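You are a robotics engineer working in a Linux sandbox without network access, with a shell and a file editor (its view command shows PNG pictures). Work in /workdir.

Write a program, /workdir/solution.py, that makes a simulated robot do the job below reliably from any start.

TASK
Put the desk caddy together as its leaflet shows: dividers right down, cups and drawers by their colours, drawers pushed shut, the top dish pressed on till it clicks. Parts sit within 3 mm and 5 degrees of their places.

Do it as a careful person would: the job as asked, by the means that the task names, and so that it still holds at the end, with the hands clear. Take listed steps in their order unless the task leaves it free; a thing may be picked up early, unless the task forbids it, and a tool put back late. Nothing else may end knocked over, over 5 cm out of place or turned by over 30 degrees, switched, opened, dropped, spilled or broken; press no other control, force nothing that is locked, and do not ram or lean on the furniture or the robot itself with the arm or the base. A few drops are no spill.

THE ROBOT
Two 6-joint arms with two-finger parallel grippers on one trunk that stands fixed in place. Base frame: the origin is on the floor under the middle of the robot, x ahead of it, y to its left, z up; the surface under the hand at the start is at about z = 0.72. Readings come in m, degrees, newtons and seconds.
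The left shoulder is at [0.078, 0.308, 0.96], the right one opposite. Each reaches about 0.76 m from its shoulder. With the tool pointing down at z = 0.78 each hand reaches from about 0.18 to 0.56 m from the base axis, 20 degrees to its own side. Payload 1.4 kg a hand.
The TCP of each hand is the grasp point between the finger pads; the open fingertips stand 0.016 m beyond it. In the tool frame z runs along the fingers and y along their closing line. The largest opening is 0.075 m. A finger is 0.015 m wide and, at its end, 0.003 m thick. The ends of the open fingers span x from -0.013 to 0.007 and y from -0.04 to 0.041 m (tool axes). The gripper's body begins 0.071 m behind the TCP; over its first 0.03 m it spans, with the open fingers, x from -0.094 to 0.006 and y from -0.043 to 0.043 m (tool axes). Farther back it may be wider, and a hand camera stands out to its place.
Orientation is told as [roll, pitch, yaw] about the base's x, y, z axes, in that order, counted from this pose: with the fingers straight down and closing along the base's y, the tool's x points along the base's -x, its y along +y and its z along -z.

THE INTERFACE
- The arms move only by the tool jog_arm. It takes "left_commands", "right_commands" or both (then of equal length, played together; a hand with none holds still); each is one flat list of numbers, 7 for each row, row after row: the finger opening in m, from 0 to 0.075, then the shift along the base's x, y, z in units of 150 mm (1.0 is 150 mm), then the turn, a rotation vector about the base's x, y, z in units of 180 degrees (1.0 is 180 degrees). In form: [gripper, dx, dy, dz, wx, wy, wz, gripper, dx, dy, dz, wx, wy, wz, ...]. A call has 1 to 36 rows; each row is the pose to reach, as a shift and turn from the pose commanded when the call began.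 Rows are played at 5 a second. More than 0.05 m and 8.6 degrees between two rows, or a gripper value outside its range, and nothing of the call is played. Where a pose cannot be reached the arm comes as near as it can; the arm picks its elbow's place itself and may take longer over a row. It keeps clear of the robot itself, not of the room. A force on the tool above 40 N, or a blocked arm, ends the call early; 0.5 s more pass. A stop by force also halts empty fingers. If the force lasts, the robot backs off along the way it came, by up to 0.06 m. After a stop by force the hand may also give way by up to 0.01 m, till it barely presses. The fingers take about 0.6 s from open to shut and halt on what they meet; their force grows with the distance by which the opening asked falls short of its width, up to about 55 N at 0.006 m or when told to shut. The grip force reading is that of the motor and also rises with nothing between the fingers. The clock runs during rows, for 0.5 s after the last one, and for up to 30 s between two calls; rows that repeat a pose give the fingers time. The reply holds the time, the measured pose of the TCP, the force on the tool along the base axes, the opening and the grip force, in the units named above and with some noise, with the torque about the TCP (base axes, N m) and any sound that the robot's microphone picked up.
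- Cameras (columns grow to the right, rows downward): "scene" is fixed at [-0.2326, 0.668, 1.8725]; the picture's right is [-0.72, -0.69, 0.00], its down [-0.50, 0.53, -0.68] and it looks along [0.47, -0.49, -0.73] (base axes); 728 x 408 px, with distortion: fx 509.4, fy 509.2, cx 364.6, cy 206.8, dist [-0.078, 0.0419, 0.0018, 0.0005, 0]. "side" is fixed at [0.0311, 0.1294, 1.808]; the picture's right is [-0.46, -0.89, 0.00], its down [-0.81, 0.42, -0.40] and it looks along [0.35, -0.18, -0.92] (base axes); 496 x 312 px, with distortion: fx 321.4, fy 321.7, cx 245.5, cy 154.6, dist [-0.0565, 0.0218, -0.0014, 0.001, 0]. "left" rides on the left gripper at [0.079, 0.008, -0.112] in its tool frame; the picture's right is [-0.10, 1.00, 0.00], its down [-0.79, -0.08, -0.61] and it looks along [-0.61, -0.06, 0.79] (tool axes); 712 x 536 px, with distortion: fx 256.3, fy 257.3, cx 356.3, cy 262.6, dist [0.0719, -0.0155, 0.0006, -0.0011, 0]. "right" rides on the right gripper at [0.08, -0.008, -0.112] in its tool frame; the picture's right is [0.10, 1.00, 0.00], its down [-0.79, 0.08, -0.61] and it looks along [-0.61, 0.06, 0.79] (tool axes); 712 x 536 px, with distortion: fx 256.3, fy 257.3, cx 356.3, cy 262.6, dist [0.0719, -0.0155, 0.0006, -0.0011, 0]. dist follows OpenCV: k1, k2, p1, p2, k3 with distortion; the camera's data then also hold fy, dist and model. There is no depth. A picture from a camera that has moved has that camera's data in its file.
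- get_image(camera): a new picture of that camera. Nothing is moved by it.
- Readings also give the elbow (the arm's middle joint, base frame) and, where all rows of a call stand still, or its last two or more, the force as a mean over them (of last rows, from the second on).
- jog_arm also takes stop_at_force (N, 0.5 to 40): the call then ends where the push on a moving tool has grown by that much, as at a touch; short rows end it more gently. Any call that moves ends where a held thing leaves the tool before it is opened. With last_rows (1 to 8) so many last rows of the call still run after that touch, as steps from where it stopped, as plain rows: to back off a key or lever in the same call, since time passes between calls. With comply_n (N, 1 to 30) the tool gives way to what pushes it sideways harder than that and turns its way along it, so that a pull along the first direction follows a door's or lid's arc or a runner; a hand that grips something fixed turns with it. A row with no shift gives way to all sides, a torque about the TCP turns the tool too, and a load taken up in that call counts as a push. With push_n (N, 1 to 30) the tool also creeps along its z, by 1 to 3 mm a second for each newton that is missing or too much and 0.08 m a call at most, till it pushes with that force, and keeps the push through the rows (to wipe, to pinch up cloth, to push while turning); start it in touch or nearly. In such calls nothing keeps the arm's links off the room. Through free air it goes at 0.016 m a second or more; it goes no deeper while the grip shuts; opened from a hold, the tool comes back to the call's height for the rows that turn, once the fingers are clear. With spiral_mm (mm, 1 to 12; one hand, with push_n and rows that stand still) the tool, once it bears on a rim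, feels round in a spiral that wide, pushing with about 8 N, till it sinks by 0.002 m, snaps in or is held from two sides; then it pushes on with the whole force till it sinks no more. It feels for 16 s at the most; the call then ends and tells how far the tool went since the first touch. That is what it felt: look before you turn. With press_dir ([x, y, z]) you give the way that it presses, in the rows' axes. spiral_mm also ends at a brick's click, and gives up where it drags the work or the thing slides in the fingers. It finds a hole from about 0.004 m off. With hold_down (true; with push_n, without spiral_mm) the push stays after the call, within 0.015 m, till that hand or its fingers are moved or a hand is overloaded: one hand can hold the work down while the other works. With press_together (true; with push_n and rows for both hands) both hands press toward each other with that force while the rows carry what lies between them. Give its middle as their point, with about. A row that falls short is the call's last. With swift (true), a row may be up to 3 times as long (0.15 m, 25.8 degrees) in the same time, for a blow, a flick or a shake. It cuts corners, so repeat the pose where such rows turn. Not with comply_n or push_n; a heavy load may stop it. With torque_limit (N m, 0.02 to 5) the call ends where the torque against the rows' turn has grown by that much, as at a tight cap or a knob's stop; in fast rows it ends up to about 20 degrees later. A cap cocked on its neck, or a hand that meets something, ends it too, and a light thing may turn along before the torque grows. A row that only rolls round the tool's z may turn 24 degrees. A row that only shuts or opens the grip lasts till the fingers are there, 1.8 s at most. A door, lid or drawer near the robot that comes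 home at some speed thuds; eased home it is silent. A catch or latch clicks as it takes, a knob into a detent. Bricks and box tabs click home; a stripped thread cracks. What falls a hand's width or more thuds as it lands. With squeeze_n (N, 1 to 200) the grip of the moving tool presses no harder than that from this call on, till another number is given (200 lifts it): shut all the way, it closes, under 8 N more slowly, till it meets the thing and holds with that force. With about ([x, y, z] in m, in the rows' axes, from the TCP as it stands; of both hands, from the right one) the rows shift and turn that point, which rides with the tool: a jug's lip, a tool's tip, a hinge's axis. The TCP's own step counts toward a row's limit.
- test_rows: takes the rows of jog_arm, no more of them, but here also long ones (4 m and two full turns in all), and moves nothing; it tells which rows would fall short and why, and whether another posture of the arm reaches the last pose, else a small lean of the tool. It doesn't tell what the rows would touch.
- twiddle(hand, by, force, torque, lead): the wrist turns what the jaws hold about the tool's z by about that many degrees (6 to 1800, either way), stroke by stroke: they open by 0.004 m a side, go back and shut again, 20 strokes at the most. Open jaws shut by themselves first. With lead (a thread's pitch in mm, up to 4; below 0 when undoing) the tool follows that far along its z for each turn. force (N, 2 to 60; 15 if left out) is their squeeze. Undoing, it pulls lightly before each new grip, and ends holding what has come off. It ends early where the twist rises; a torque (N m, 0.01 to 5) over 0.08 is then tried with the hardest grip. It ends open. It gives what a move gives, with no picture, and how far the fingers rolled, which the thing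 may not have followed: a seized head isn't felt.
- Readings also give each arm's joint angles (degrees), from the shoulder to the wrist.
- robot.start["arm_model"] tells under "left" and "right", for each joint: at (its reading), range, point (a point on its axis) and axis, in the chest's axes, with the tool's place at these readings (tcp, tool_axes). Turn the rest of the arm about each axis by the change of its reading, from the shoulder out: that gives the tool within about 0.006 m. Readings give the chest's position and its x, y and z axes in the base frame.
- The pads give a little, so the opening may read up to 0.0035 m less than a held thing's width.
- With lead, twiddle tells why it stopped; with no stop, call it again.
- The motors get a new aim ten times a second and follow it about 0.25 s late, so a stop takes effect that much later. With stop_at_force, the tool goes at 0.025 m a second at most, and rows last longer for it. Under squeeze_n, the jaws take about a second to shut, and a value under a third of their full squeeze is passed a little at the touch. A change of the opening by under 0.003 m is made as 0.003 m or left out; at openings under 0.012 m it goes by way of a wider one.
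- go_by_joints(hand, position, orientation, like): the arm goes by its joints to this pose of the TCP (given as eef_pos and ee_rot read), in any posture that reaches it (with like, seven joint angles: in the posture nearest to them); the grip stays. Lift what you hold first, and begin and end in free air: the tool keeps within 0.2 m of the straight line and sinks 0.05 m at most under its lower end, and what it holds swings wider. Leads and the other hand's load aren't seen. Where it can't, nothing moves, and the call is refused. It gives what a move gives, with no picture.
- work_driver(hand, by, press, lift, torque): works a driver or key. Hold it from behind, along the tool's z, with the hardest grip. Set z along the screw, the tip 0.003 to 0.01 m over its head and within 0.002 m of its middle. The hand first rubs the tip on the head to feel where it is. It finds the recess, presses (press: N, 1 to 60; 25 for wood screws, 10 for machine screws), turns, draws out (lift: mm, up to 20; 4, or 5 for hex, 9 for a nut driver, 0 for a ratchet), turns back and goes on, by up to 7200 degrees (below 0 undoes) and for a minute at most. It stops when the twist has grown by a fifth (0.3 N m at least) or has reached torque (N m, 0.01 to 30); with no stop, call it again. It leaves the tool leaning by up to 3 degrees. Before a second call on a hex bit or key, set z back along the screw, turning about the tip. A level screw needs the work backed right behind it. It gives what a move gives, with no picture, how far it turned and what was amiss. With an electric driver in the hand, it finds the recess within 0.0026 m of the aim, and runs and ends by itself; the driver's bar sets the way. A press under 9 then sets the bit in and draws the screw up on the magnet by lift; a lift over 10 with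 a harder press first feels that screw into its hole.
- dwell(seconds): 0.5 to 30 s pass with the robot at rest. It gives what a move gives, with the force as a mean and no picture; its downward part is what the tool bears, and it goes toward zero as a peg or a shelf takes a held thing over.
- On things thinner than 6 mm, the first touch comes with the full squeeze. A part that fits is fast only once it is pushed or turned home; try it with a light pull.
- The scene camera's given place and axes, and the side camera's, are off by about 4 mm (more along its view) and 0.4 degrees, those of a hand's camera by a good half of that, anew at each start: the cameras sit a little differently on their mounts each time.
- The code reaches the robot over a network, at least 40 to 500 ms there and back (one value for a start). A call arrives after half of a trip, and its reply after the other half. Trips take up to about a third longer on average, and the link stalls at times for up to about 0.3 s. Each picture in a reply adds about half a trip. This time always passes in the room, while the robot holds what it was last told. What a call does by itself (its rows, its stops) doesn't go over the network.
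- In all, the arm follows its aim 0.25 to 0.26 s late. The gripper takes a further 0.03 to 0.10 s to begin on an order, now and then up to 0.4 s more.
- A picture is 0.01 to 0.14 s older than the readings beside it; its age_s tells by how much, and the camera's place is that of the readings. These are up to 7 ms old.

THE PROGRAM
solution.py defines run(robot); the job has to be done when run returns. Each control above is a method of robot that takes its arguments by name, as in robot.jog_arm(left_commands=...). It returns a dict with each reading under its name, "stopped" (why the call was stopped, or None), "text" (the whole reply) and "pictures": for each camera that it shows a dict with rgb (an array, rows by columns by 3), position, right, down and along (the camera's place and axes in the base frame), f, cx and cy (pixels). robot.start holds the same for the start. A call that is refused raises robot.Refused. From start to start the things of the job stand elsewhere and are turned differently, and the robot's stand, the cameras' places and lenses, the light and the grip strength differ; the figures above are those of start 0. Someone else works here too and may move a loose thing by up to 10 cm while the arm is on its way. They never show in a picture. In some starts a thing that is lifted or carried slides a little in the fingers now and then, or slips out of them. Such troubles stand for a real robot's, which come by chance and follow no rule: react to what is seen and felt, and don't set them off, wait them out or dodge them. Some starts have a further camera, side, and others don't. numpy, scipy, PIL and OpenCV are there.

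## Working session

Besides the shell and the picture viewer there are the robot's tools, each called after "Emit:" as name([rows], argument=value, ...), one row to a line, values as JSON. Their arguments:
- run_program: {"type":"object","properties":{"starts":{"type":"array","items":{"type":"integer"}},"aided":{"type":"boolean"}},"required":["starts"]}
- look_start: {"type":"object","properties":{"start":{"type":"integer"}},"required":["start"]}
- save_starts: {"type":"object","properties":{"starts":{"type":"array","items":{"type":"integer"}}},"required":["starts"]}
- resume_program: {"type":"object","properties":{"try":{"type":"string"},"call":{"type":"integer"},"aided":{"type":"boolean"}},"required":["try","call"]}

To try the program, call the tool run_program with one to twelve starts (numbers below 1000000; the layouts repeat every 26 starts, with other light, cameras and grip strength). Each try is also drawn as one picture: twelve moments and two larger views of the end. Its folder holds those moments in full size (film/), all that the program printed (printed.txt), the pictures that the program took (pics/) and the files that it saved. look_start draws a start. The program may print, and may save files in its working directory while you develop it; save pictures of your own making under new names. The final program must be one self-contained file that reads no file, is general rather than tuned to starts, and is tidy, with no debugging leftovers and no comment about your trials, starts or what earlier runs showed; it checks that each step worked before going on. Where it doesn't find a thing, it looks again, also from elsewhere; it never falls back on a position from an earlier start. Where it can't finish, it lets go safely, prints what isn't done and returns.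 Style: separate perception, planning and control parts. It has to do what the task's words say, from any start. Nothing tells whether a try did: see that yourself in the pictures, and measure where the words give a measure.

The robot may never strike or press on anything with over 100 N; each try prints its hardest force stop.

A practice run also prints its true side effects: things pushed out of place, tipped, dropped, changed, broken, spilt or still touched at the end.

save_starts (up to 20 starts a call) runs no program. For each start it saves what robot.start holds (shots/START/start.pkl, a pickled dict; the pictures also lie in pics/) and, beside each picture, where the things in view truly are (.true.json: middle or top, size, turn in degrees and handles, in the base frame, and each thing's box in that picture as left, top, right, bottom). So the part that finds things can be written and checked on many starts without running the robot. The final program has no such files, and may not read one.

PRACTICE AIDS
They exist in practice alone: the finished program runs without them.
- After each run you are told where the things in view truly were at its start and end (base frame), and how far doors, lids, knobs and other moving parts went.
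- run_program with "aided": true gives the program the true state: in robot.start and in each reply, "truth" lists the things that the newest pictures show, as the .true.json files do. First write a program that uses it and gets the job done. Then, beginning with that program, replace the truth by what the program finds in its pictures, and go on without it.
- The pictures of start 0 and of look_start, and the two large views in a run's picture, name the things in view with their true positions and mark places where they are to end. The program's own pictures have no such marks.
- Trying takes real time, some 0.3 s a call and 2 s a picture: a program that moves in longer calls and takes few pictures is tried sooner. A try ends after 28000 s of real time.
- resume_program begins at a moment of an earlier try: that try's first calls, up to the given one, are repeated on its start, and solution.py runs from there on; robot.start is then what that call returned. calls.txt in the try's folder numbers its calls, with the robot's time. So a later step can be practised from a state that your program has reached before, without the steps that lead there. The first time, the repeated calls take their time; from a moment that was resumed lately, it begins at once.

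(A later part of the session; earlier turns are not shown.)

Emit:
run_program(starts=[108,109,110,111,112,113,114,115,116,117,118,119])

```text
start 108: the program ran to its end; ended at 1166 s after 671 calls; force stops 0; side effects: none; picture: runs/043_start108/film.png
truly, at the start (base frame, m): caddy body middle [0.558, -0.029, 0.77], turned -82.0 degrees; low long divider middle [0.565, -0.286, 0.751], turned -83.0 degrees; tall long divider middle [0.615, -0.28, 0.759], turned -83.0 degrees; sloped cross divider middle [0.47, -0.262, 0.762], turned -83.0 degrees; sloped cross divider middle [0.478, -0.332, 0.762], turned -83.0 degrees; blue pen cup middle [0.36, -0.265, 0.773], turned -83.0 degrees; pink clip cup middle [0.37, -0.355, 0.761], turned -83.0 degrees; red caddy drawer middle [0.418, 0.281, 0.737], turned -94.0 degrees; yellow caddy drawer middle [0.412, 0.195, 0.737], turned -94.0 degrees; green caddy drawer middle [0.573, 0.269, 0.737], turned -94.0 degrees; caddy top dish middle [0.569, 0.183, 0.735], turned -94.0 degrees; caddy drawers tray middle [0.491, 0.232, 0.725], turned -94.0 degrees; caddy dividers tray middle [0.486, -0.295, 0.729], turned -83.0 degrees; loose stack of plastic gloves middle [0.584, -0.548, 0.723], its own corners [[0.527, -0.481, 0.722], [0.524, -0.614, 0.723], [0.664, -0.604, 0.723], [0.644, -0.473, 0.722]], 100% lying open
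truly, at the end (base frame, m): caddy body middle [0.536, -0.041, 0.77], turned -91.0 degrees; low long divider middle [0.517, -0.069, 0.751], turned -91.0 degrees; tall long divider middle [0.554, -0.07, 0.759], turned -91.0 degrees; sloped cross divider middle [0.536, -0.04, 0.762], turned -91.0 degrees; sloped cross divider middle [0.535, -0.099, 0.762], turned -91.0 degrees; blue pen cup middle [0.572, -0.072, 0.773], turned 89.0 degrees; pink clip cup middle [0.497, -0.068, 0.761], turned -91.0 degrees; red caddy drawer middle [0.531, 0.049, 0.737], turned -91.0 degrees; yellow caddy drawer middle [0.531, 0.049, 0.767], turned -91.0 degrees; green caddy drawer middle [0.531, 0.049, 0.797], turned -91.0 degrees; caddy top dish middle [0.538, 0.049, 0.825], turned -91.0 degrees; caddy dividers tray middle [0.484, -0.299, 0.729], turned -83.0 degrees; caddy drawers tray middle [0.491, 0.232, 0.725], turned -94.0 degrees; packet of large gloves middle [0.611, 0.442, 0.723], its own corners [[0.498, 0.349, 0.721], [0.613, 0.355, 0.72], [0.613, 0.53, 0.72], [0.499, 0.534, 0.726]], 75% lying open; loose stack of plastic gloves middle [0.584, -0.548, 0.723], its own corners [[0.527, -0.481, 0.722], [0.524, -0.614, 0.723], [0.664, -0.604, 0.723], [0.644, -0.473, 0.722]], 100% lying open
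truly, parts that move: upper organiser drawer slides from 0 (shut) to 145 (open) mm: 0 at the start, 0 to 0 on the way, 0 at the end; lower organiser drawer slides from 0 (shut) to 145 (open) mm: 0 at the start, 0 to 0 on the way, 0 at the end
Setback: the right arm stopped: stopped in row 4 (right hand): the held thing left the tool; the commanded pose is now the measured one.
Not done: nothing

start 109: the program ran to its end; ended at 1073 s after 602 calls; force stops 0; side effects: none; picture: runs/043_start109/film.png
truly, at the start (base frame, m): caddy body middle [0.513, -0.043, 0.77], turned -96.0 degrees; low long divider middle [0.584, -0.296, 0.751], turned -87.0 degrees; tall long divider middle [0.634, -0.293, 0.759], turned -87.0 degrees; sloped cross divider middle [0.49, -0.267, 0.762], turned -87.0 degrees; sloped cross divider middle [0.494, -0.336, 0.762], turned -87.0 degrees; blue pen cup middle [0.38, -0.263, 0.773], turned -87.0 degrees; pink clip cup middle [0.385, -0.353, 0.761], turned -87.0 degrees; red caddy drawer middle [0.394, 0.261, 0.737], turned -92.0 degrees; yellow caddy drawer middle [0.392, 0.175, 0.737], turned -92.0 degrees; green caddy drawer middle [0.549, 0.256, 0.737], turned -92.0 degrees; caddy top dish middle [0.55, 0.17, 0.735], turned -92.0 degrees; caddy drawers tray middle [0.469, 0.215, 0.725], turned -92.0 degrees; caddy dividers tray middle [0.504, -0.301, 0.729], turned -87.0 degrees; loose stack of plastic gloves middle [0.584, -0.548, 0.723], its own corners [[0.527, -0.481, 0.722], [0.524, -0.614, 0.723], [0.664, -0.604, 0.723], [0.644, -0.473, 0.722]], 100% lying open
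truly, at the end (base frame, m): caddy body middle [0.518, -0.042, 0.77], turned -92.0 degrees; low long divider middle [0.498, -0.069, 0.751], turned -92.0 degrees; tall long divider middle [0.536, -0.071, 0.759], turned -92.0 degrees; sloped cross divider middle [0.518, -0.04, 0.762], turned -92.0 degrees; sloped cross divider middle [0.516, -0.099, 0.762], turned -92.0 degrees; blue pen cup middle [0.556, -0.072, 0.773], turned -92.0 degrees; pink clip cup middle [0.478, -0.069, 0.761], turned -91.0 degrees; red caddy drawer middle [0.514, 0.049, 0.737], turned -92.0 degrees; yellow caddy drawer middle [0.514, 0.048, 0.767], turned -92.0 degrees; green caddy drawer middle [0.514, 0.049, 0.797], turned -92.0 degrees; caddy top dish middle [0.521, 0.048, 0.825], turned -92.0 degrees; caddy dividers tray middle [0.492, -0.296, 0.729], turned -86.0 degrees; caddy drawers tray middle [0.469, 0.215, 0.725], turned -92.0 degrees; packet of large gloves middle [0.611, 0.442, 0.723], its own corners [[0.498, 0.349, 0.721], [0.613, 0.355, 0.72], [0.613, 0.53, 0.72], [0.499, 0.534, 0.726]], 75% lying open; loose stack of plastic gloves middle [0.584, -0.548, 0.723], its own corners [[0.527, -0.481, 0.722], [0.524, -0.614, 0.723], [0.664, -0.604, 0.723], [0.644, -0.473, 0.722]], 100% lying open
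truly, parts that move: upper organiser drawer slides from 0 (shut) to 145 (open) mm: 0 at the start, 0 to 0 on the way, 0 at the end; lower organiser drawer slides from 0 (shut) to 145 (open) mm: 0 at the start, 0 to 0 on the way, 0 at the end
Not done: nothing

start 110: the program ran to its end; ended at 975 s after 621 calls; force stops 0; side effects: none; picture: runs/043_start110/film.png
truly, at the start (base frame, m): caddy body middle [0.463, -0.095, 0.77], turned -124.0 degrees; low long divider middle [0.564, -0.363, 0.751], turned -87.0 degrees; tall long divider middle [0.614, -0.361, 0.759], turned -87.0 degrees; sloped cross divider middle [0.47, -0.333, 0.762], turned -87.0 degrees; sloped cross divider middle [0.474, -0.403, 0.762], turned -87.0 degrees; blue pen cup middle [0.36, -0.329, 0.773], turned -87.0 degrees; pink clip cup middle [0.365, -0.418, 0.761], turned -87.0 degrees; red caddy drawer middle [0.406, 0.218, 0.737], turned -85.0 degrees; yellow caddy drawer middle [0.413, 0.132, 0.737], turned -85.0 degrees; green caddy drawer middle [0.561, 0.231, 0.737], turned -85.0 degrees; caddy top dish middle [0.571, 0.146, 0.735], turned -85.0 degrees; caddy drawers tray middle [0.486, 0.182, 0.725], turned -85.0 degrees; packet of large gloves middle [0.611, 0.392, 0.723], its own corners [[0.498, 0.299, 0.721], [0.613, 0.305, 0.72], [0.613, 0.48, 0.72], [0.499, 0.484, 0.726]], 75% lying open; caddy dividers tray middle [0.484, -0.367, 0.729], turned -87.0 degrees
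truly, at the end (base frame, m): caddy body middle [0.509, -0.107, 0.77], turned -96.0 degrees; low long divider middle [0.487, -0.133, 0.751], turned -96.0 degrees; tall long divider middle [0.524, -0.137, 0.759], turned -96.0 degrees; sloped cross divider middle [0.509, -0.106, 0.762], turned -96.0 degrees; sloped cross divider middle [0.503, -0.165, 0.762], turned -96.0 degrees; blue pen cup middle [0.543, -0.139, 0.773], turned -96.0 degrees; pink clip cup middle [0.467, -0.132, 0.761], turned -96.0 degrees; red caddy drawer middle [0.511, -0.016, 0.737], turned -96.0 degrees; yellow caddy drawer middle [0.511, -0.016, 0.767], turned -96.0 degrees; green caddy drawer middle [0.511, -0.016, 0.797], turned -96.0 degrees; caddy top dish middle [0.519, -0.017, 0.825], turned -96.0 degrees; caddy dividers tray middle [0.476, -0.367, 0.729], turned -87.0 degrees; caddy drawers tray middle [0.486, 0.182, 0.725], turned -85.0 degrees; packet of large gloves middle [0.611, 0.392, 0.723], its own corners [[0.498, 0.299, 0.721], [0.613, 0.305, 0.72], [0.613, 0.48, 0.72], [0.499, 0.484, 0.726]], 75% lying open
truly, parts that move: upper organiser drawer slides from 0 (shut) to 145 (open) mm: 0 at the start, 0 to 0 on the way, 0 at the end; lower organiser drawer slides from 0 (shut) to 145 (open) mm: 0 at the start, 0 to 0 on the way, 0 at the end
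Setback: the top dish is not right home.
Not done: nothing

start 111: the program ran to its end; ended at 899 s after 547 calls; force stops 0; side effects: none; picture: runs/043_start111/film.png
truly, at the start (base frame, m): caddy body middle [0.51, 0.021, 0.77], turned -93.0 degrees; low long divider middle [0.599, -0.241, 0.751], turned -81.0 degrees; tall long divider middle [0.648, -0.233, 0.759], turned -81.0 degrees; sloped cross divider middle [0.502, -0.221, 0.762], turned -81.0 degrees; sloped cross divider middle [0.513, -0.29, 0.762], turned -81.0 degrees; blue pen cup middle [0.392, -0.229, 0.773], turned -81.0 degrees; pink clip cup middle [0.406, -0.318, 0.761], turned -81.0 degrees; red caddy drawer middle [0.455, 0.323, 0.737], turned -95.0 degrees; yellow caddy drawer middle [0.448, 0.238, 0.737], turned -95.0 degrees; green caddy drawer middle [0.609, 0.31, 0.737], turned -95.0 degrees; caddy top dish middle [0.605, 0.224, 0.735], turned -95.0 degrees; caddy drawers tray middle [0.527, 0.274, 0.725], turned -95.0 degrees; caddy dividers tray middle [0.52, -0.254, 0.729], turned -81.0 degrees
truly, at the end (base frame, m): caddy body middle [0.515, 0.001, 0.77], turned -91.0 degrees; low long divider middle [0.495, -0.027, 0.751], turned -91.0 degrees; tall long divider middle [0.532, -0.028, 0.759], turned -91.0 degrees; sloped cross divider middle [0.514, 0.002, 0.762], turned -91.0 degrees; sloped cross divider middle [0.513, -0.057, 0.762], turned -91.0 degrees; blue pen cup middle [0.552, -0.029, 0.773], turned -92.0 degrees; pink clip cup middle [0.474, -0.028, 0.761], turned -91.0 degrees; red caddy drawer middle [0.509, 0.092, 0.737], turned -91.0 degrees; yellow caddy drawer middle [0.509, 0.092, 0.767], turned -92.0 degrees; green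 caddy drawer middle [0.509, 0.092, 0.797], turned -91.0 degrees; caddy top dish middle [0.517, 0.091, 0.825], turned -92.0 degrees; caddy dividers tray middle [0.508, -0.251, 0.729], turned -81.0 degrees; caddy drawers tray middle [0.527, 0.274, 0.725], turned -95.0 degrees; loose stack of plastic gloves middle [0.634, -0.498, 0.723], its own corners [[0.577, -0.431, 0.722], [0.574, -0.564, 0.723], [0.714, -0.554, 0.723], [0.694, -0.423, 0.722]], 100% lying open; packet of large gloves middle [0.661, 0.492, 0.723], its own corners [[0.548, 0.399, 0.721], [0.663, 0.405, 0.72], [0.663, 0.58, 0.72], [0.549, 0.584, 0.726]], 75% lying open
truly, parts that move: upper organiser drawer slides from 0 (shut) to 145 (open) mm: 0 at the start, 0 to 0 on the way, 0 at the end; lower organiser drawer slides from 0 (shut) to 145 (open) mm: 0 at the start, 0 to 0 on the way, 0 at the end
Not done: nothing

start 112: the program ran to its end; ended at 949 s after 581 calls; force stops 0; side effects: none; picture: runs/043_start112/film.png
truly, at the start (base frame, m): caddy body middle [0.535, -0.032, 0.77], turned -92.0 degrees; low long divider middle [0.579, -0.293, 0.751], turned -76.0 degrees; tall long divider middle [0.628, -0.281, 0.759], turned -76.0 degrees; sloped cross divider middle [0.482, -0.281, 0.762], turned -76.0 degrees; sloped cross divider middle [0.498, -0.349, 0.762], turned -76.0 degrees; blue pen cup middle [0.372, -0.297, 0.773], turned -76.0 degrees; pink clip cup middle [0.393, -0.384, 0.761], turned -76.0 degrees; red caddy drawer middle [0.424, 0.267, 0.737], turned -89.0 degrees; yellow caddy drawer middle [0.425, 0.181, 0.737], turned -89.0 degrees; green caddy drawer middle [0.579, 0.269, 0.737], turned -89.0 degrees; caddy top dish middle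 [0.583, 0.184, 0.735], turned -89.0 degrees; caddy dividers tray middle [0.501, -0.312, 0.729], turned -76.0 degrees; caddy drawers tray middle [0.501, 0.225, 0.725], turned -89.0 degrees; packet of large gloves middle [0.611, 0.442, 0.723], its own corners [[0.498, 0.349, 0.721], [0.613, 0.355, 0.72], [0.613, 0.53, 0.72], [0.499, 0.534, 0.726]], 75% lying open
truly, at the end (base frame, m): caddy body middle [0.525, -0.041, 0.77], turned -91.0 degrees; low long divider middle [0.505, -0.069, 0.751], turned -91.0 degrees; tall long divider middle [0.543, -0.07, 0.759], turned -91.0 degrees; sloped cross divider middle [0.524, -0.04, 0.762], turned -91.0 degrees; sloped cross divider middle [0.523, -0.099, 0.762], turned -91.0 degrees; blue pen cup middle [0.562, -0.071, 0.773], turned -91.0 degrees; pink clip cup middle [0.485, -0.07, 0.761], turned -91.0 degrees; red caddy drawer middle [0.519, 0.05, 0.737], turned -91.0 degrees; yellow caddy drawer middle [0.519, 0.05, 0.767], turned -91.0 degrees; green caddy drawer middle [0.519, 0.049, 0.797], turned -91.0 degrees; caddy top dish middle [0.527, 0.049, 0.825], turned -91.0 degrees; caddy dividers tray middle [0.483, -0.31, 0.729], turned -75.0 degrees; caddy drawers tray middle [0.501, 0.225, 0.725], turned -89.0 degrees; packet of large gloves middle [0.611, 0.442, 0.723], its own corners [[0.498, 0.349, 0.721], [0.613, 0.355, 0.72], [0.613, 0.53, 0.72], [0.499, 0.534, 0.726]], 75% lying open; loose stack of plastic gloves middle [0.584, -0.548, 0.723], its own corners [[0.527, -0.481, 0.722], [0.524, -0.614, 0.723], [0.664, -0.604, 0.723], [0.644, -0.473, 0.722]], 100% lying open
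truly, parts that move: upper organiser drawer slides from 0 (shut) to 145 (open) mm: 0 at the start, 0 to 0 on the way, 0 at the end; lower organiser drawer slides from 0 (shut) to 145 (open) mm: 0 at the start, 0 to 0 on the way, 0 at the end
Setback: the green drawer is not where it was.
Not done: nothing

start 113: the program ran to its end; ended at 901 s after 514 calls; force stops 0; side effects: none; picture: runs/043_start113/film.png
truly, at the start (base frame, m): caddy body middle [0.567, -0.035, 0.77], turned -94.0 degrees; low long divider middle [0.543, -0.334, 0.751], turned -98.0 degrees; tall long divider middle [0.593, -0.341, 0.759], turned -98.0 degrees; sloped cross divider middle [0.457, -0.287, 0.762], turned -98.0 degrees; sloped cross divider middle [0.447, -0.357, 0.762], turned -98.0 degrees; blue pen cup middle [0.349, -0.263, 0.773], turned -98.0 degrees; pink clip cup middle [0.337, -0.352, 0.761], turned -98.0 degrees; red caddy drawer middle [0.442, 0.259, 0.737], turned -87.0 degrees; yellow caddy drawer middle [0.447, 0.173, 0.737], turned -87.0 degrees; green caddy drawer middle [0.596, 0.268, 0.737], turned -87.0 degrees; caddy top dish middle [0.604, 0.182, 0.735], turned -87.0 degrees; caddy dividers tray middle [0.464, -0.324, 0.729], turned -98.0 degrees; caddy drawers tray middle [0.52, 0.221, 0.725], turned -87.0 degrees; packet of large gloves middle [0.611, 0.442, 0.723], its own corners [[0.498, 0.349, 0.721], [0.613, 0.355, 0.72], [0.613, 0.53, 0.72], [0.499, 0.534, 0.726]], 75% lying open; loose stack of plastic gloves middle [0.584, -0.548, 0.723], its own corners [[0.527, -0.481, 0.722], [0.524, -0.614, 0.723], [0.664, -0.604, 0.723], [0.644, -0.473, 0.722]], 100% lying open
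truly, at the end (base frame, m): caddy body middle [0.526, -0.046, 0.77], turned -91.0 degrees; low long divider middle [0.506, -0.075, 0.751], turned -91.0 degrees; tall long divider middle [0.544, -0.076, 0.759], turned -91.0 degrees; sloped cross divider middle [0.526, -0.046, 0.762], turned -91.0 degrees; sloped cross divider middle [0.524, -0.105, 0.762], turned -91.0 degrees; blue pen cup middle [0.563, -0.077, 0.773], turned -92.0 degrees; pink clip cup middle [0.486, -0.075, 0.761], turned -91.0 degrees; red caddy drawer middle [0.52, 0.044, 0.737], turned -91.0 degrees; yellow caddy drawer middle [0.521, 0.044, 0.767], turned -91.0 degrees; green caddy drawer middle [0.521, 0.044, 0.797], turned -91.0 degrees; caddy top dish middle [0.528, 0.044, 0.825], turned -91.0 degrees; caddy dividers tray middle [0.464, -0.323, 0.729], turned -98.0 degrees; caddy drawers tray middle [0.52, 0.221, 0.725], turned -87.0 degrees; packet of large gloves middle [0.611, 0.442, 0.723], its own corners [[0.498, 0.349, 0.721], [0.613, 0.355, 0.72], [0.613, 0.53, 0.72], [0.499, 0.534, 0.726]], 75% lying open; loose stack of plastic gloves middle [0.584, -0.548, 0.723], its own corners [[0.527, -0.481, 0.722], [0.524, -0.614, 0.723], [0.664, -0.604, 0.723], [0.644, -0.473, 0.722]], 100% lying open
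truly, parts that move: upper organiser drawer slides from 0 (shut) to 145 (open) mm: 0 at the start, 0 to 0 on the way, 0 at the end; lower organiser drawer slides from 0 (shut) to 145 (open) mm: 0 at the start, 0 to 0 on the way, 0 at the end
Not done: nothing

start 114: the program ran to its end; ended at 1222 s after 703 calls; force stops 0; side effects: none; picture: runs/043_start114/film.png
truly, at the start (base frame, m): caddy body middle [0.522, -0.018, 0.77], turned -87.0 degrees; low long divider middle [0.59, -0.277, 0.751], turned -80.0 degrees; tall long divider middle [0.64, -0.268, 0.759], turned -80.0 degrees; sloped cross divider middle [0.494, -0.257, 0.762], turned -80.0 degrees; sloped cross divider middle [0.505, -0.326, 0.762], turned -80.0 degrees; blue pen cup middle [0.384, -0.266, 0.773], turned -80.0 degrees; pink clip cup middle [0.399, -0.354, 0.761], turned -80.0 degrees; red caddy drawer middle [0.39, 0.276, 0.737], turned -92.0 degrees; yellow caddy drawer middle [0.387, 0.19, 0.737], turned -92.0 degrees; green caddy drawer middle [0.545, 0.27, 0.737], turned -92.0 degrees; caddy top dish middle [0.545, 0.184, 0.735], turned -92.0 degrees; caddy drawers tray middle [0.464, 0.23, 0.725], turned -92.0 degrees; packet of large gloves middle [0.611, 0.442, 0.723], its own corners [[0.498, 0.349, 0.721], [0.613, 0.355, 0.72], [0.613, 0.53, 0.72], [0.499, 0.534, 0.726]], 75% lying open; caddy dividers tray middle [0.511, -0.29, 0.729], turned -80.0 degrees; loose stack of plastic gloves middle [0.584, -0.548, 0.723], its own corners [[0.527, -0.481, 0.722], [0.524, -0.614, 0.723], [0.664, -0.604, 0.723], [0.644, -0.473, 0.722]], 100% lying open
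truly, at the end (base frame, m): caddy body middle [0.51, -0.033, 0.77], turned -91.0 degrees; low long divider middle [0.49, -0.061, 0.751], turned -91.0 degrees; tall long divider middle [0.528, -0.061, 0.759], turned -91.0 degrees; sloped cross divider middle [0.51, -0.031, 0.762], turned -91.0 degrees; sloped cross divider middle [0.508, -0.091, 0.762], turned -91.0 degrees; blue pen cup middle [0.547, -0.063, 0.773], turned -91.0 degrees; pink clip cup middle [0.469, -0.06, 0.761], turned 89.0 degrees; red caddy drawer middle [0.503, 0.057, 0.737], turned -91.0 degrees; yellow caddy drawer middle [0.502, 0.058, 0.767], turned -91.0 degrees; green caddy drawer middle [0.505, 0.057, 0.797], turned -91.0 degrees; caddy top dish middle [0.512, 0.057, 0.825], turned -92.0 degrees; caddy drawers tray middle [0.465, 0.23, 0.725], turned -92.0 degrees; caddy dividers tray middle [0.498, -0.291, 0.729], turned -80.0 degrees; packet of large gloves middle [0.611, 0.442, 0.723], its own corners [[0.498, 0.349, 0.721], [0.613, 0.355, 0.72], [0.613, 0.53, 0.72], [0.499, 0.534, 0.726]], 75% lying open; loose stack of plastic gloves middle [0.584, -0.548, 0.723], its own corners [[0.527, -0.481, 0.722], [0.524, -0.614, 0.723], [0.664, -0.604, 0.723], [0.644, -0.473, 0.722]], 100% lying open
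truly, parts that move: upper organiser drawer slides from 0 (shut) to 145 (open) mm: 0 at the start, 0 to 0 on the way, 0 at the end; lower organiser drawer slides from 0 (shut) to 145 (open) mm: 0 at the start, 0 to 0 on the way, 0 at the end
Setback: the right arm stopped: stopped in row 5 (right hand): the held thing left the tool; the commanded pose is now the measured one.
Not done: nothing

start 115: the program ran to its end; ended at 963 s after 542 calls; force stops 0; side effects: none; picture: runs/043_start115/film.png
truly, at the start (base frame, m): caddy body middle [0.564, -0.042, 0.77], turned -62.0 degrees; low long divider middle [0.577, -0.34, 0.751], turned -102.0 degrees; tall long divider middle [0.626, -0.35, 0.759], turned -102.0 degrees; sloped cross divider middle [0.495, -0.287, 0.762], turned -102.0 degrees; sloped cross divider middle [0.48, -0.356, 0.762], turned -102.0 degrees; blue pen cup middle [0.389, -0.255, 0.773], turned -102.0 degrees; pink clip cup middle [0.37, -0.343, 0.761], turned -102.0 degrees; red caddy drawer middle [0.359, 0.284, 0.737], turned -91.0 degrees; yellow caddy drawer middle [0.357, 0.198, 0.737], turned -91.0 degrees; green caddy drawer middle [0.514, 0.281, 0.737], turned -91.0 degrees; caddy top dish middle [0.515, 0.195, 0.735], turned -91.0 degrees; caddy drawers tray middle [0.434, 0.239, 0.725], turned -91.0 degrees; packet of large gloves middle [0.611, 0.442, 0.723], its own corners [[0.498, 0.349, 0.721], [0.613, 0.355, 0.72], [0.613, 0.53, 0.72], [0.499, 0.534, 0.726]], 75% lying open; caddy dividers tray middle [0.499, -0.324, 0.729], turned -102.0 degrees; loose stack of plastic gloves middle [0.584, -0.548, 0.723], its own corners [[0.527, -0.481, 0.722], [0.524, -0.614, 0.723], [0.664,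 -0.604, 0.723], [0.644, -0.473, 0.722]], 100% lying open
truly, at the end (base frame, m): caddy body middle [0.52, -0.049, 0.77], turned -90.0 degrees; low long divider middle [0.501, -0.078, 0.751], turned -90.0 degrees; tall long divider middle [0.538, -0.077, 0.759], turned -90.0 degrees; sloped cross divider middle [0.519, -0.048, 0.762], turned -89.0 degrees; sloped cross divider middle [0.52, -0.108, 0.762], turned -89.0 degrees; blue pen cup middle [0.557, -0.078, 0.773], turned -90.0 degrees; pink clip cup middle [0.482, -0.079, 0.761], turned -89.0 degrees; red caddy drawer middle [0.512, 0.041, 0.737], turned -89.0 degrees; yellow caddy drawer middle [0.512, 0.041, 0.767], turned -89.0 degrees; green caddy drawer middle [0.512, 0.041, 0.797], turned -90.0 degrees; caddy top dish middle [0.519, 0.041, 0.825], turned -90.0 degrees; caddy drawers tray middle [0.434, 0.239, 0.725], turned -91.0 degrees; caddy dividers tray middle [0.489, -0.322, 0.729], turned -102.0 degrees; packet of large gloves middle [0.611, 0.442, 0.723], its own corners [[0.498, 0.349, 0.721], [0.613, 0.355, 0.72], [0.613, 0.53, 0.72], [0.499, 0.534, 0.726]], 75% lying open; loose stack of plastic gloves middle [0.584, -0.548, 0.723], its own corners [[0.527, -0.481, 0.722], [0.524, -0.614, 0.723], [0.664, -0.604, 0.723], [0.644, -0.473, 0.722]], 100% lying open
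truly, parts that move: upper organiser drawer slides from 0 (shut) to 145 (open) mm: 0 at the start, 0 to 0 on the way, 0 at the end; lower organiser drawer slides from 0 (shut) to 145 (open) mm: 0 at the start, 0 to 0 on the way, 0 at the end
Not done: nothing

start 116: the program ran to its end; ended at 978 s after 566 calls; force stops 0; side effects: none; picture: runs/043_start116/film.png
truly, at the start (base frame, m): caddy body middle [0.565, -0.049, 0.77], turned -91.0 degrees; low long divider middle [0.572, -0.318, 0.751], turned -90.0 degrees; tall long divider middle [0.622, -0.318, 0.759], turned -90.0 degrees; sloped cross divider middle [0.481, -0.282, 0.762], turned -90.0 degrees; sloped cross divider middle [0.48, -0.352, 0.762], turned -90.0 degrees; blue pen cup middle [0.371, -0.272, 0.773], turned -90.0 degrees; pink clip cup middle [0.37, -0.362, 0.761], turned -90.0 degrees; red caddy drawer middle [0.393, 0.279, 0.737], turned -90.0 degrees; yellow caddy drawer middle [0.393, 0.193, 0.737], turned -90.0 degrees; green caddy drawer middle [0.548, 0.28, 0.737], turned -90.0 degrees; caddy top dish middle [0.551, 0.194, 0.735], turned -90.0 degrees; caddy drawers tray middle [0.469, 0.236, 0.725], turned -90.0 degrees; packet of large gloves middle [0.611, 0.442, 0.723], its own corners [[0.498, 0.349, 0.721], [0.613, 0.355, 0.72], [0.613, 0.53, 0.72], [0.499, 0.534, 0.726]], 75% lying open; caddy dividers tray middle [0.492, -0.317, 0.729], turned -90.0 degrees; loose stack of plastic gloves middle [0.584, -0.548, 0.723], its own corners [[0.527, -0.481, 0.722], [0.524, -0.614, 0.723], [0.664, -0.604, 0.723], [0.644, -0.473, 0.722]], 100% lying open
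truly, at the end (base frame, m): caddy body middle [0.508, -0.046, 0.77], turned -92.0 degrees; low long divider middle [0.488, -0.074, 0.751], turned -92.0 degrees; tall long divider middle [0.525, -0.076, 0.759], turned -92.0 degrees; sloped cross divider middle [0.507, -0.045, 0.762], turned -92.0 degrees; sloped cross divider middle [0.505, -0.104, 0.762], turned -92.0 degrees; blue pen cup middle [0.544, -0.078, 0.773], turned -92.0 degrees; pink clip cup middle [0.467, -0.074, 0.761], turned -92.0 degrees; red caddy drawer middle [0.503, 0.044, 0.737], turned -92.0 degrees; yellow caddy drawer middle [0.504, 0.044, 0.767], turned -92.0 degrees; green caddy drawer middle [0.504, 0.044, 0.797], turned -92.0 degrees; caddy top dish middle [0.511, 0.044, 0.825], turned -93.0 degrees; caddy drawers tray middle [0.469, 0.236, 0.725], turned -90.0 degrees; caddy dividers tray middle [0.479, -0.309, 0.729], turned -90.0 degrees; packet of large gloves middle [0.611, 0.442, 0.723], its own corners [[0.498, 0.349, 0.721], [0.613, 0.355, 0.72], [0.613, 0.53, 0.72], [0.499, 0.534, 0.726]], 75% lying open; loose stack of plastic gloves middle [0.584, -0.548, 0.723], its own corners [[0.527, -0.481, 0.722], [0.524, -0.614, 0.723], [0.664, -0.604, 0.723], [0.644, -0.473, 0.722]], 100% lying open
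truly, parts that move: upper organiser drawer slides from 0 (shut) to 145 (open) mm: 0 at the start, 0 to 0 on the way, 0 at the end; lower organiser drawer slides from 0 (shut) to 145 (open) mm: 0 at the start, 0 to 0 on the way, 0 at the end
Not done: nothing

start 117: the program ran to its end; ended at 1352 s after 826 calls; force stops 0; side effects: none; picture: runs/043_start117/film.png
truly, at the start (base frame, m): caddy body middle [0.547, -0.019, 0.77], turned -88.0 degrees; low long divider middle [0.558, -0.296, 0.751], turned -76.0 degrees; tall long divider middle [0.607, -0.285, 0.759], turned -76.0 degrees; sloped cross divider middle [0.461, -0.284, 0.762], turned -76.0 degrees; sloped cross divider middle [0.477, -0.352, 0.762], turned -76.0 degrees; blue pen cup middle [0.351, -0.3, 0.773], turned -76.0 degrees; pink clip cup middle [0.372, -0.388, 0.761], turned -76.0 degrees; red caddy drawer middle [0.368, 0.265, 0.737], turned -89.0 degrees; yellow caddy drawer middle [0.37, 0.18, 0.737], turned -89.0 degrees; green caddy drawer middle [0.523, 0.269, 0.737], turned -89.0 degrees; caddy top dish middle [0.528, 0.183, 0.735], turned -89.0 degrees; caddy drawers tray middle [0.445, 0.224, 0.725], turned -89.0 degrees; caddy dividers tray middle [0.481, -0.315, 0.729], turned -76.0 degrees; packet of large gloves middle [0.611, 0.442, 0.723], its own corners [[0.498, 0.349, 0.721], [0.613, 0.355, 0.72], [0.613, 0.53, 0.72], [0.499, 0.534, 0.726]], 75% lying open; loose stack of plastic gloves middle [0.584, -0.548, 0.723], its own corners [[0.527, -0.481, 0.722], [0.524, -0.614, 0.723], [0.664, -0.604, 0.723], [0.644, -0.473, 0.722]], 100% lying open
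truly, at the end (base frame, m): caddy body middle [0.554, -0.037, 0.77], turned -92.0 degrees; low long divider middle [0.534, -0.065, 0.751], turned -92.0 degrees; tall long divider middle [0.572, -0.066, 0.759], turned -92.0 degrees; sloped cross divider middle [0.554, -0.036, 0.762], turned -92.0 degrees; sloped cross divider middle [0.553, -0.095, 0.762], turned -91.0 degrees; blue pen cup middle [0.591, -0.066, 0.773], turned -92.0 degrees; pink clip cup middle [0.515, -0.066, 0.761], turned -91.0 degrees; red caddy drawer middle [0.55, 0.053, 0.737], turned -92.0 degrees; yellow caddy drawer middle [0.55, 0.053, 0.767], turned -92.0 degrees; green caddy drawer middle [0.55, 0.053, 0.797], turned -92.0 degrees; caddy top dish middle [0.557, 0.053, 0.825], turned -93.0 degrees; caddy drawers tray middle [0.445, 0.224, 0.725], turned -89.0 degrees; caddy dividers tray middle [0.477, -0.316, 0.729], turned -76.0 degrees; packet of large gloves middle [0.611, 0.442, 0.723], its own corners [[0.498, 0.349, 0.721], [0.613, 0.355, 0.72], [0.613, 0.53, 0.72], [0.499, 0.534, 0.726]], 75% lying open; loose stack of plastic gloves middle [0.584, -0.548, 0.723], its own corners [[0.527, -0.481, 0.722], [0.524, -0.614, 0.723], [0.664, -0.604, 0.723], [0.644, -0.473, 0.722]], 100% lying open
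truly, parts that move: upper organiser drawer slides from 0 (shut) to 145 (open) mm: 0 at the start, 0 to 0 on the way, 0 at the end; lower organiser drawer slides from 0 (shut) to 145 (open) mm: 0 at the start, 0 to 0 on the way, 0 at the end
Setback: the yellow drawer is not where it was.
Setback: the top dish or the body was not seen.
Setback: the top dish or the body was not seen.
Not done: nothing

start 118: the program ran to its end; ended at 923 s after 576 calls; force stops 0; side effects: none; picture: runs/043_start118/film.png
truly, at the start (base frame, m): caddy body middle [0.502, -0.023, 0.77], turned -97.0 degrees; low long divider middle [0.549, -0.318, 0.751], turned -103.0 degrees; tall long divider middle [0.598, -0.329, 0.759], turned -103.0 degrees; sloped cross divider middle [0.467, -0.264, 0.762], turned -103.0 degrees; sloped cross divider middle [0.451, -0.332, 0.762], turned -103.0 degrees; blue pen cup middle [0.362, -0.23, 0.773], turned -103.0 degrees; pink clip cup middle [0.342, -0.317, 0.761], turned -103.0 degrees; red caddy drawer middle [0.414, 0.274, 0.737], turned -93.0 degrees; yellow caddy drawer middle [0.409, 0.189, 0.737], turned -93.0 degrees; green caddy drawer middle [0.569, 0.266, 0.737], turned -93.0 degrees; caddy top dish middle [0.567, 0.18, 0.735], turned -93.0 degrees; caddy dividers tray middle [0.471, -0.3, 0.729], turned -103.0 degrees; caddy drawers tray middle [0.488, 0.228, 0.725], turned -93.0 degrees; packet of large gloves middle [0.611, 0.442, 0.723], its own corners [[0.498, 0.349, 0.721], [0.613, 0.355, 0.72], [0.613, 0.53, 0.72], [0.499, 0.534, 0.726]], 75% lying open; loose stack of plastic gloves middle [0.584, -0.548, 0.723], its own corners [[0.527, -0.481, 0.722], [0.524, -0.614, 0.723], [0.664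, -0.604, 0.723], [0.644, -0.473, 0.722]], 100% lying open
truly, at the end (base frame, m): caddy body middle [0.524, -0.034, 0.77], turned -93.0 degrees; low long divider middle [0.503, -0.061, 0.751], turned -93.0 degrees; tall long divider middle [0.541, -0.063, 0.759], turned -93.0 degrees; sloped cross divider middle [0.523, -0.033, 0.762], turned -92.0 degrees; sloped cross divider middle [0.521, -0.092, 0.762], turned -92.0 degrees; blue pen cup middle [0.56, -0.063, 0.773], turned -93.0 degrees; pink clip cup middle [0.484, -0.06, 0.761], turned -92.0 degrees; red caddy drawer middle [0.52, 0.056, 0.737], turned -92.0 degrees; yellow caddy drawer middle [0.52, 0.056, 0.767], turned -92.0 degrees; green caddy drawer middle [0.52, 0.056, 0.797], turned -92.0 degrees; caddy top dish middle [0.528, 0.056, 0.825], turned -93.0 degrees; caddy dividers tray middle [0.471, -0.299, 0.729], turned -103.0 degrees; caddy drawers tray middle [0.488, 0.228, 0.725], turned -93.0 degrees; packet of large gloves middle [0.611, 0.442, 0.723], its own corners [[0.498, 0.349, 0.721], [0.613, 0.355, 0.72], [0.613, 0.53, 0.72], [0.499, 0.534, 0.726]], 75% lying open; loose stack of plastic gloves middle [0.584, -0.548, 0.723], its own corners [[0.527, -0.481, 0.722], [0.524, -0.614, 0.723], [0.664, -0.604, 0.723], [0.644, -0.473, 0.722]], 100% lying open
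truly, parts that move: upper organiser drawer slides from 0 (shut) to 145 (open) mm: 0 at the start, 0 to 0 on the way, 0 at the end; lower organiser drawer slides from 0 (shut) to 145 (open) mm: 0 at the start, 0 to 0 on the way, 0 at the end
Setback: the top dish is not where it was.
Not done: nothing

start 119: the program ran to its end; ended at 1005 s after 550 calls; force stops 0; side effects: none; picture: runs/043_start119/film.png
truly, at the start (base frame, m): caddy body middle [0.504, -0.049, 0.77], turned -98.0 degrees; low long divider middle [0.566, -0.317, 0.751], turned -95.0 degrees; tall long divider middle [0.616, -0.321, 0.759], turned -95.0 degrees; sloped cross divider middle [0.477, -0.274, 0.762], turned -95.0 degrees; sloped cross divider middle [0.471, -0.344, 0.762], turned -95.0 degrees; blue pen cup middle [0.368, -0.255, 0.773], turned -95.0 degrees; pink clip cup middle [0.361, -0.345, 0.761], turned -95.0 degrees; red caddy drawer middle [0.434, 0.281, 0.737], turned -93.0 degrees; yellow caddy drawer middle [0.429, 0.195, 0.737], turned -93.0 degrees; green caddy drawer middle [0.589, 0.273, 0.737], turned -93.0 degrees; caddy top dish middle [0.587, 0.187, 0.735], turned -93.0 degrees; caddy drawers tray middle [0.508, 0.235, 0.725], turned -93.0 degrees; packet of large gloves middle [0.611, 0.442, 0.723], its own corners [[0.498, 0.349, 0.721], [0.613, 0.355, 0.72], [0.613, 0.53, 0.72], [0.499, 0.534, 0.726]], 75% lying open; caddy dividers tray middle [0.486, -0.31, 0.729], turned -95.0 degrees; loose stack of plastic gloves middle [0.584, -0.548, 0.723], its own corners [[0.527, -0.481, 0.722], [0.524, -0.614, 0.723], [0.664, -0.604, 0.723], [0.644, -0.473, 0.722]], 100% lying open
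truly, at the end (base frame, m): caddy body middle [0.505, -0.051, 0.77], turned -99.0 degrees; low long divider middle [0.482, -0.076, 0.751], turned -98.0 degrees; tall long divider middle [0.519, -0.082, 0.759], turned -99.0 degrees; sloped cross divider middle [0.505, -0.049, 0.762], turned -99.0 degrees; sloped cross divider middle [0.496, -0.108, 0.762], turned -99.0 degrees; blue pen cup middle [0.537, -0.085, 0.773], turned -99.0 degrees; pink clip cup middle [0.462, -0.073, 0.761], turned -98.0 degrees; red caddy drawer middle [0.512, 0.04, 0.737], turned -99.0 degrees; yellow caddy drawer middle [0.512, 0.04, 0.767], turned -98.0 degrees; green caddy drawer middle [0.512, 0.04, 0.797], turned -99.0 degrees; caddy top dish middle [0.519, 0.038, 0.825], turned -99.0 degrees; caddy dividers tray middle [0.481, -0.31, 0.729], turned -95.0 degrees; caddy drawers tray middle [0.508, 0.235, 0.725], turned -93.0 degrees; packet of large gloves middle [0.611, 0.442, 0.723], its own corners [[0.498, 0.349, 0.721], [0.613, 0.355, 0.72], [0.613, 0.53, 0.72], [0.499, 0.534, 0.726]], 75% lying open; loose stack of plastic gloves middle [0.584, -0.548, 0.723], its own corners [[0.527, -0.481, 0.722], [0.524, -0.614, 0.723], [0.664, -0.604, 0.723], [0.644, -0.473, 0.722]], 100% lying open
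truly, parts that move: upper organiser drawer slides from 0 (shut) to 145 (open) mm: 0 at the start, 0 to 0 on the way, 0 at the end; lower organiser drawer slides from 0 (shut) to 145 (open) mm: 0 at the start, 0 to 0 on the way, 0 at the end
Not done: nothing
```

```bash
cd /workdir; ls runs/043_start114 runs/043_start114/film; cat runs/043_start114/printed.txt; tail -30 runs/043_start114/calls.txt; cmp solution.py <(cat solution.py) && md5sum solution.py; diff -r src src_bak042 && echo same
```

```text
runs/043_start114:
calls.txt
film
film.png
pics
printed.txt
solution.py

runs/043_start114/film:
00_0s.png
01_49s.png
02_91s.png
03_129s.png
04_186s.png
05_265s.png
06_410s.png
07_581s.png
08_778s.png
09_913s.png
10_1071s.png
11_1222s.png
Setback: the right arm stopped: stopped in row 5 (right hand): the held thing left the tool; the commanded pose is now the measured one.
Not done: nothing
674 1174.9 s jog_arm
675 1177.3 s jog_arm
676 1178.6 s jog_arm
677 1180.8 s jog_arm
678 1182.8 s jog_arm
679 1182.9 s get_image
680 1183.0 s get_image
681 1187.7 s jog_arm
682 1189.8 s jog_arm
683 1193.6 s jog_arm
684 1193.7 s get_image
685 1193.8 s get_image
686 1196.2 s jog_arm
687 1196.3 s get_image
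688 1196.5 s get_image
689 1198.5 s jog_arm
690 1198.7 s get_image
691 1198.8 s get_image
692 1201.3 s jog_arm
693 1203.5 s jog_arm
694 1205.7 s jog_arm
695 1207.3 s jog_arm
696 1209.9 s jog_arm
697 1210.0 s get_image
698 1210.1 s get_image
699 1212.9 s jog_arm
700 1213.0 s get_image
701 1213.2 s get_image
702 1217.7 s jog_arm
703 1221.5 s jog_arm
ef0e54ce34ee4a1d22108feeb6ca2b5c  solution.py
same
```

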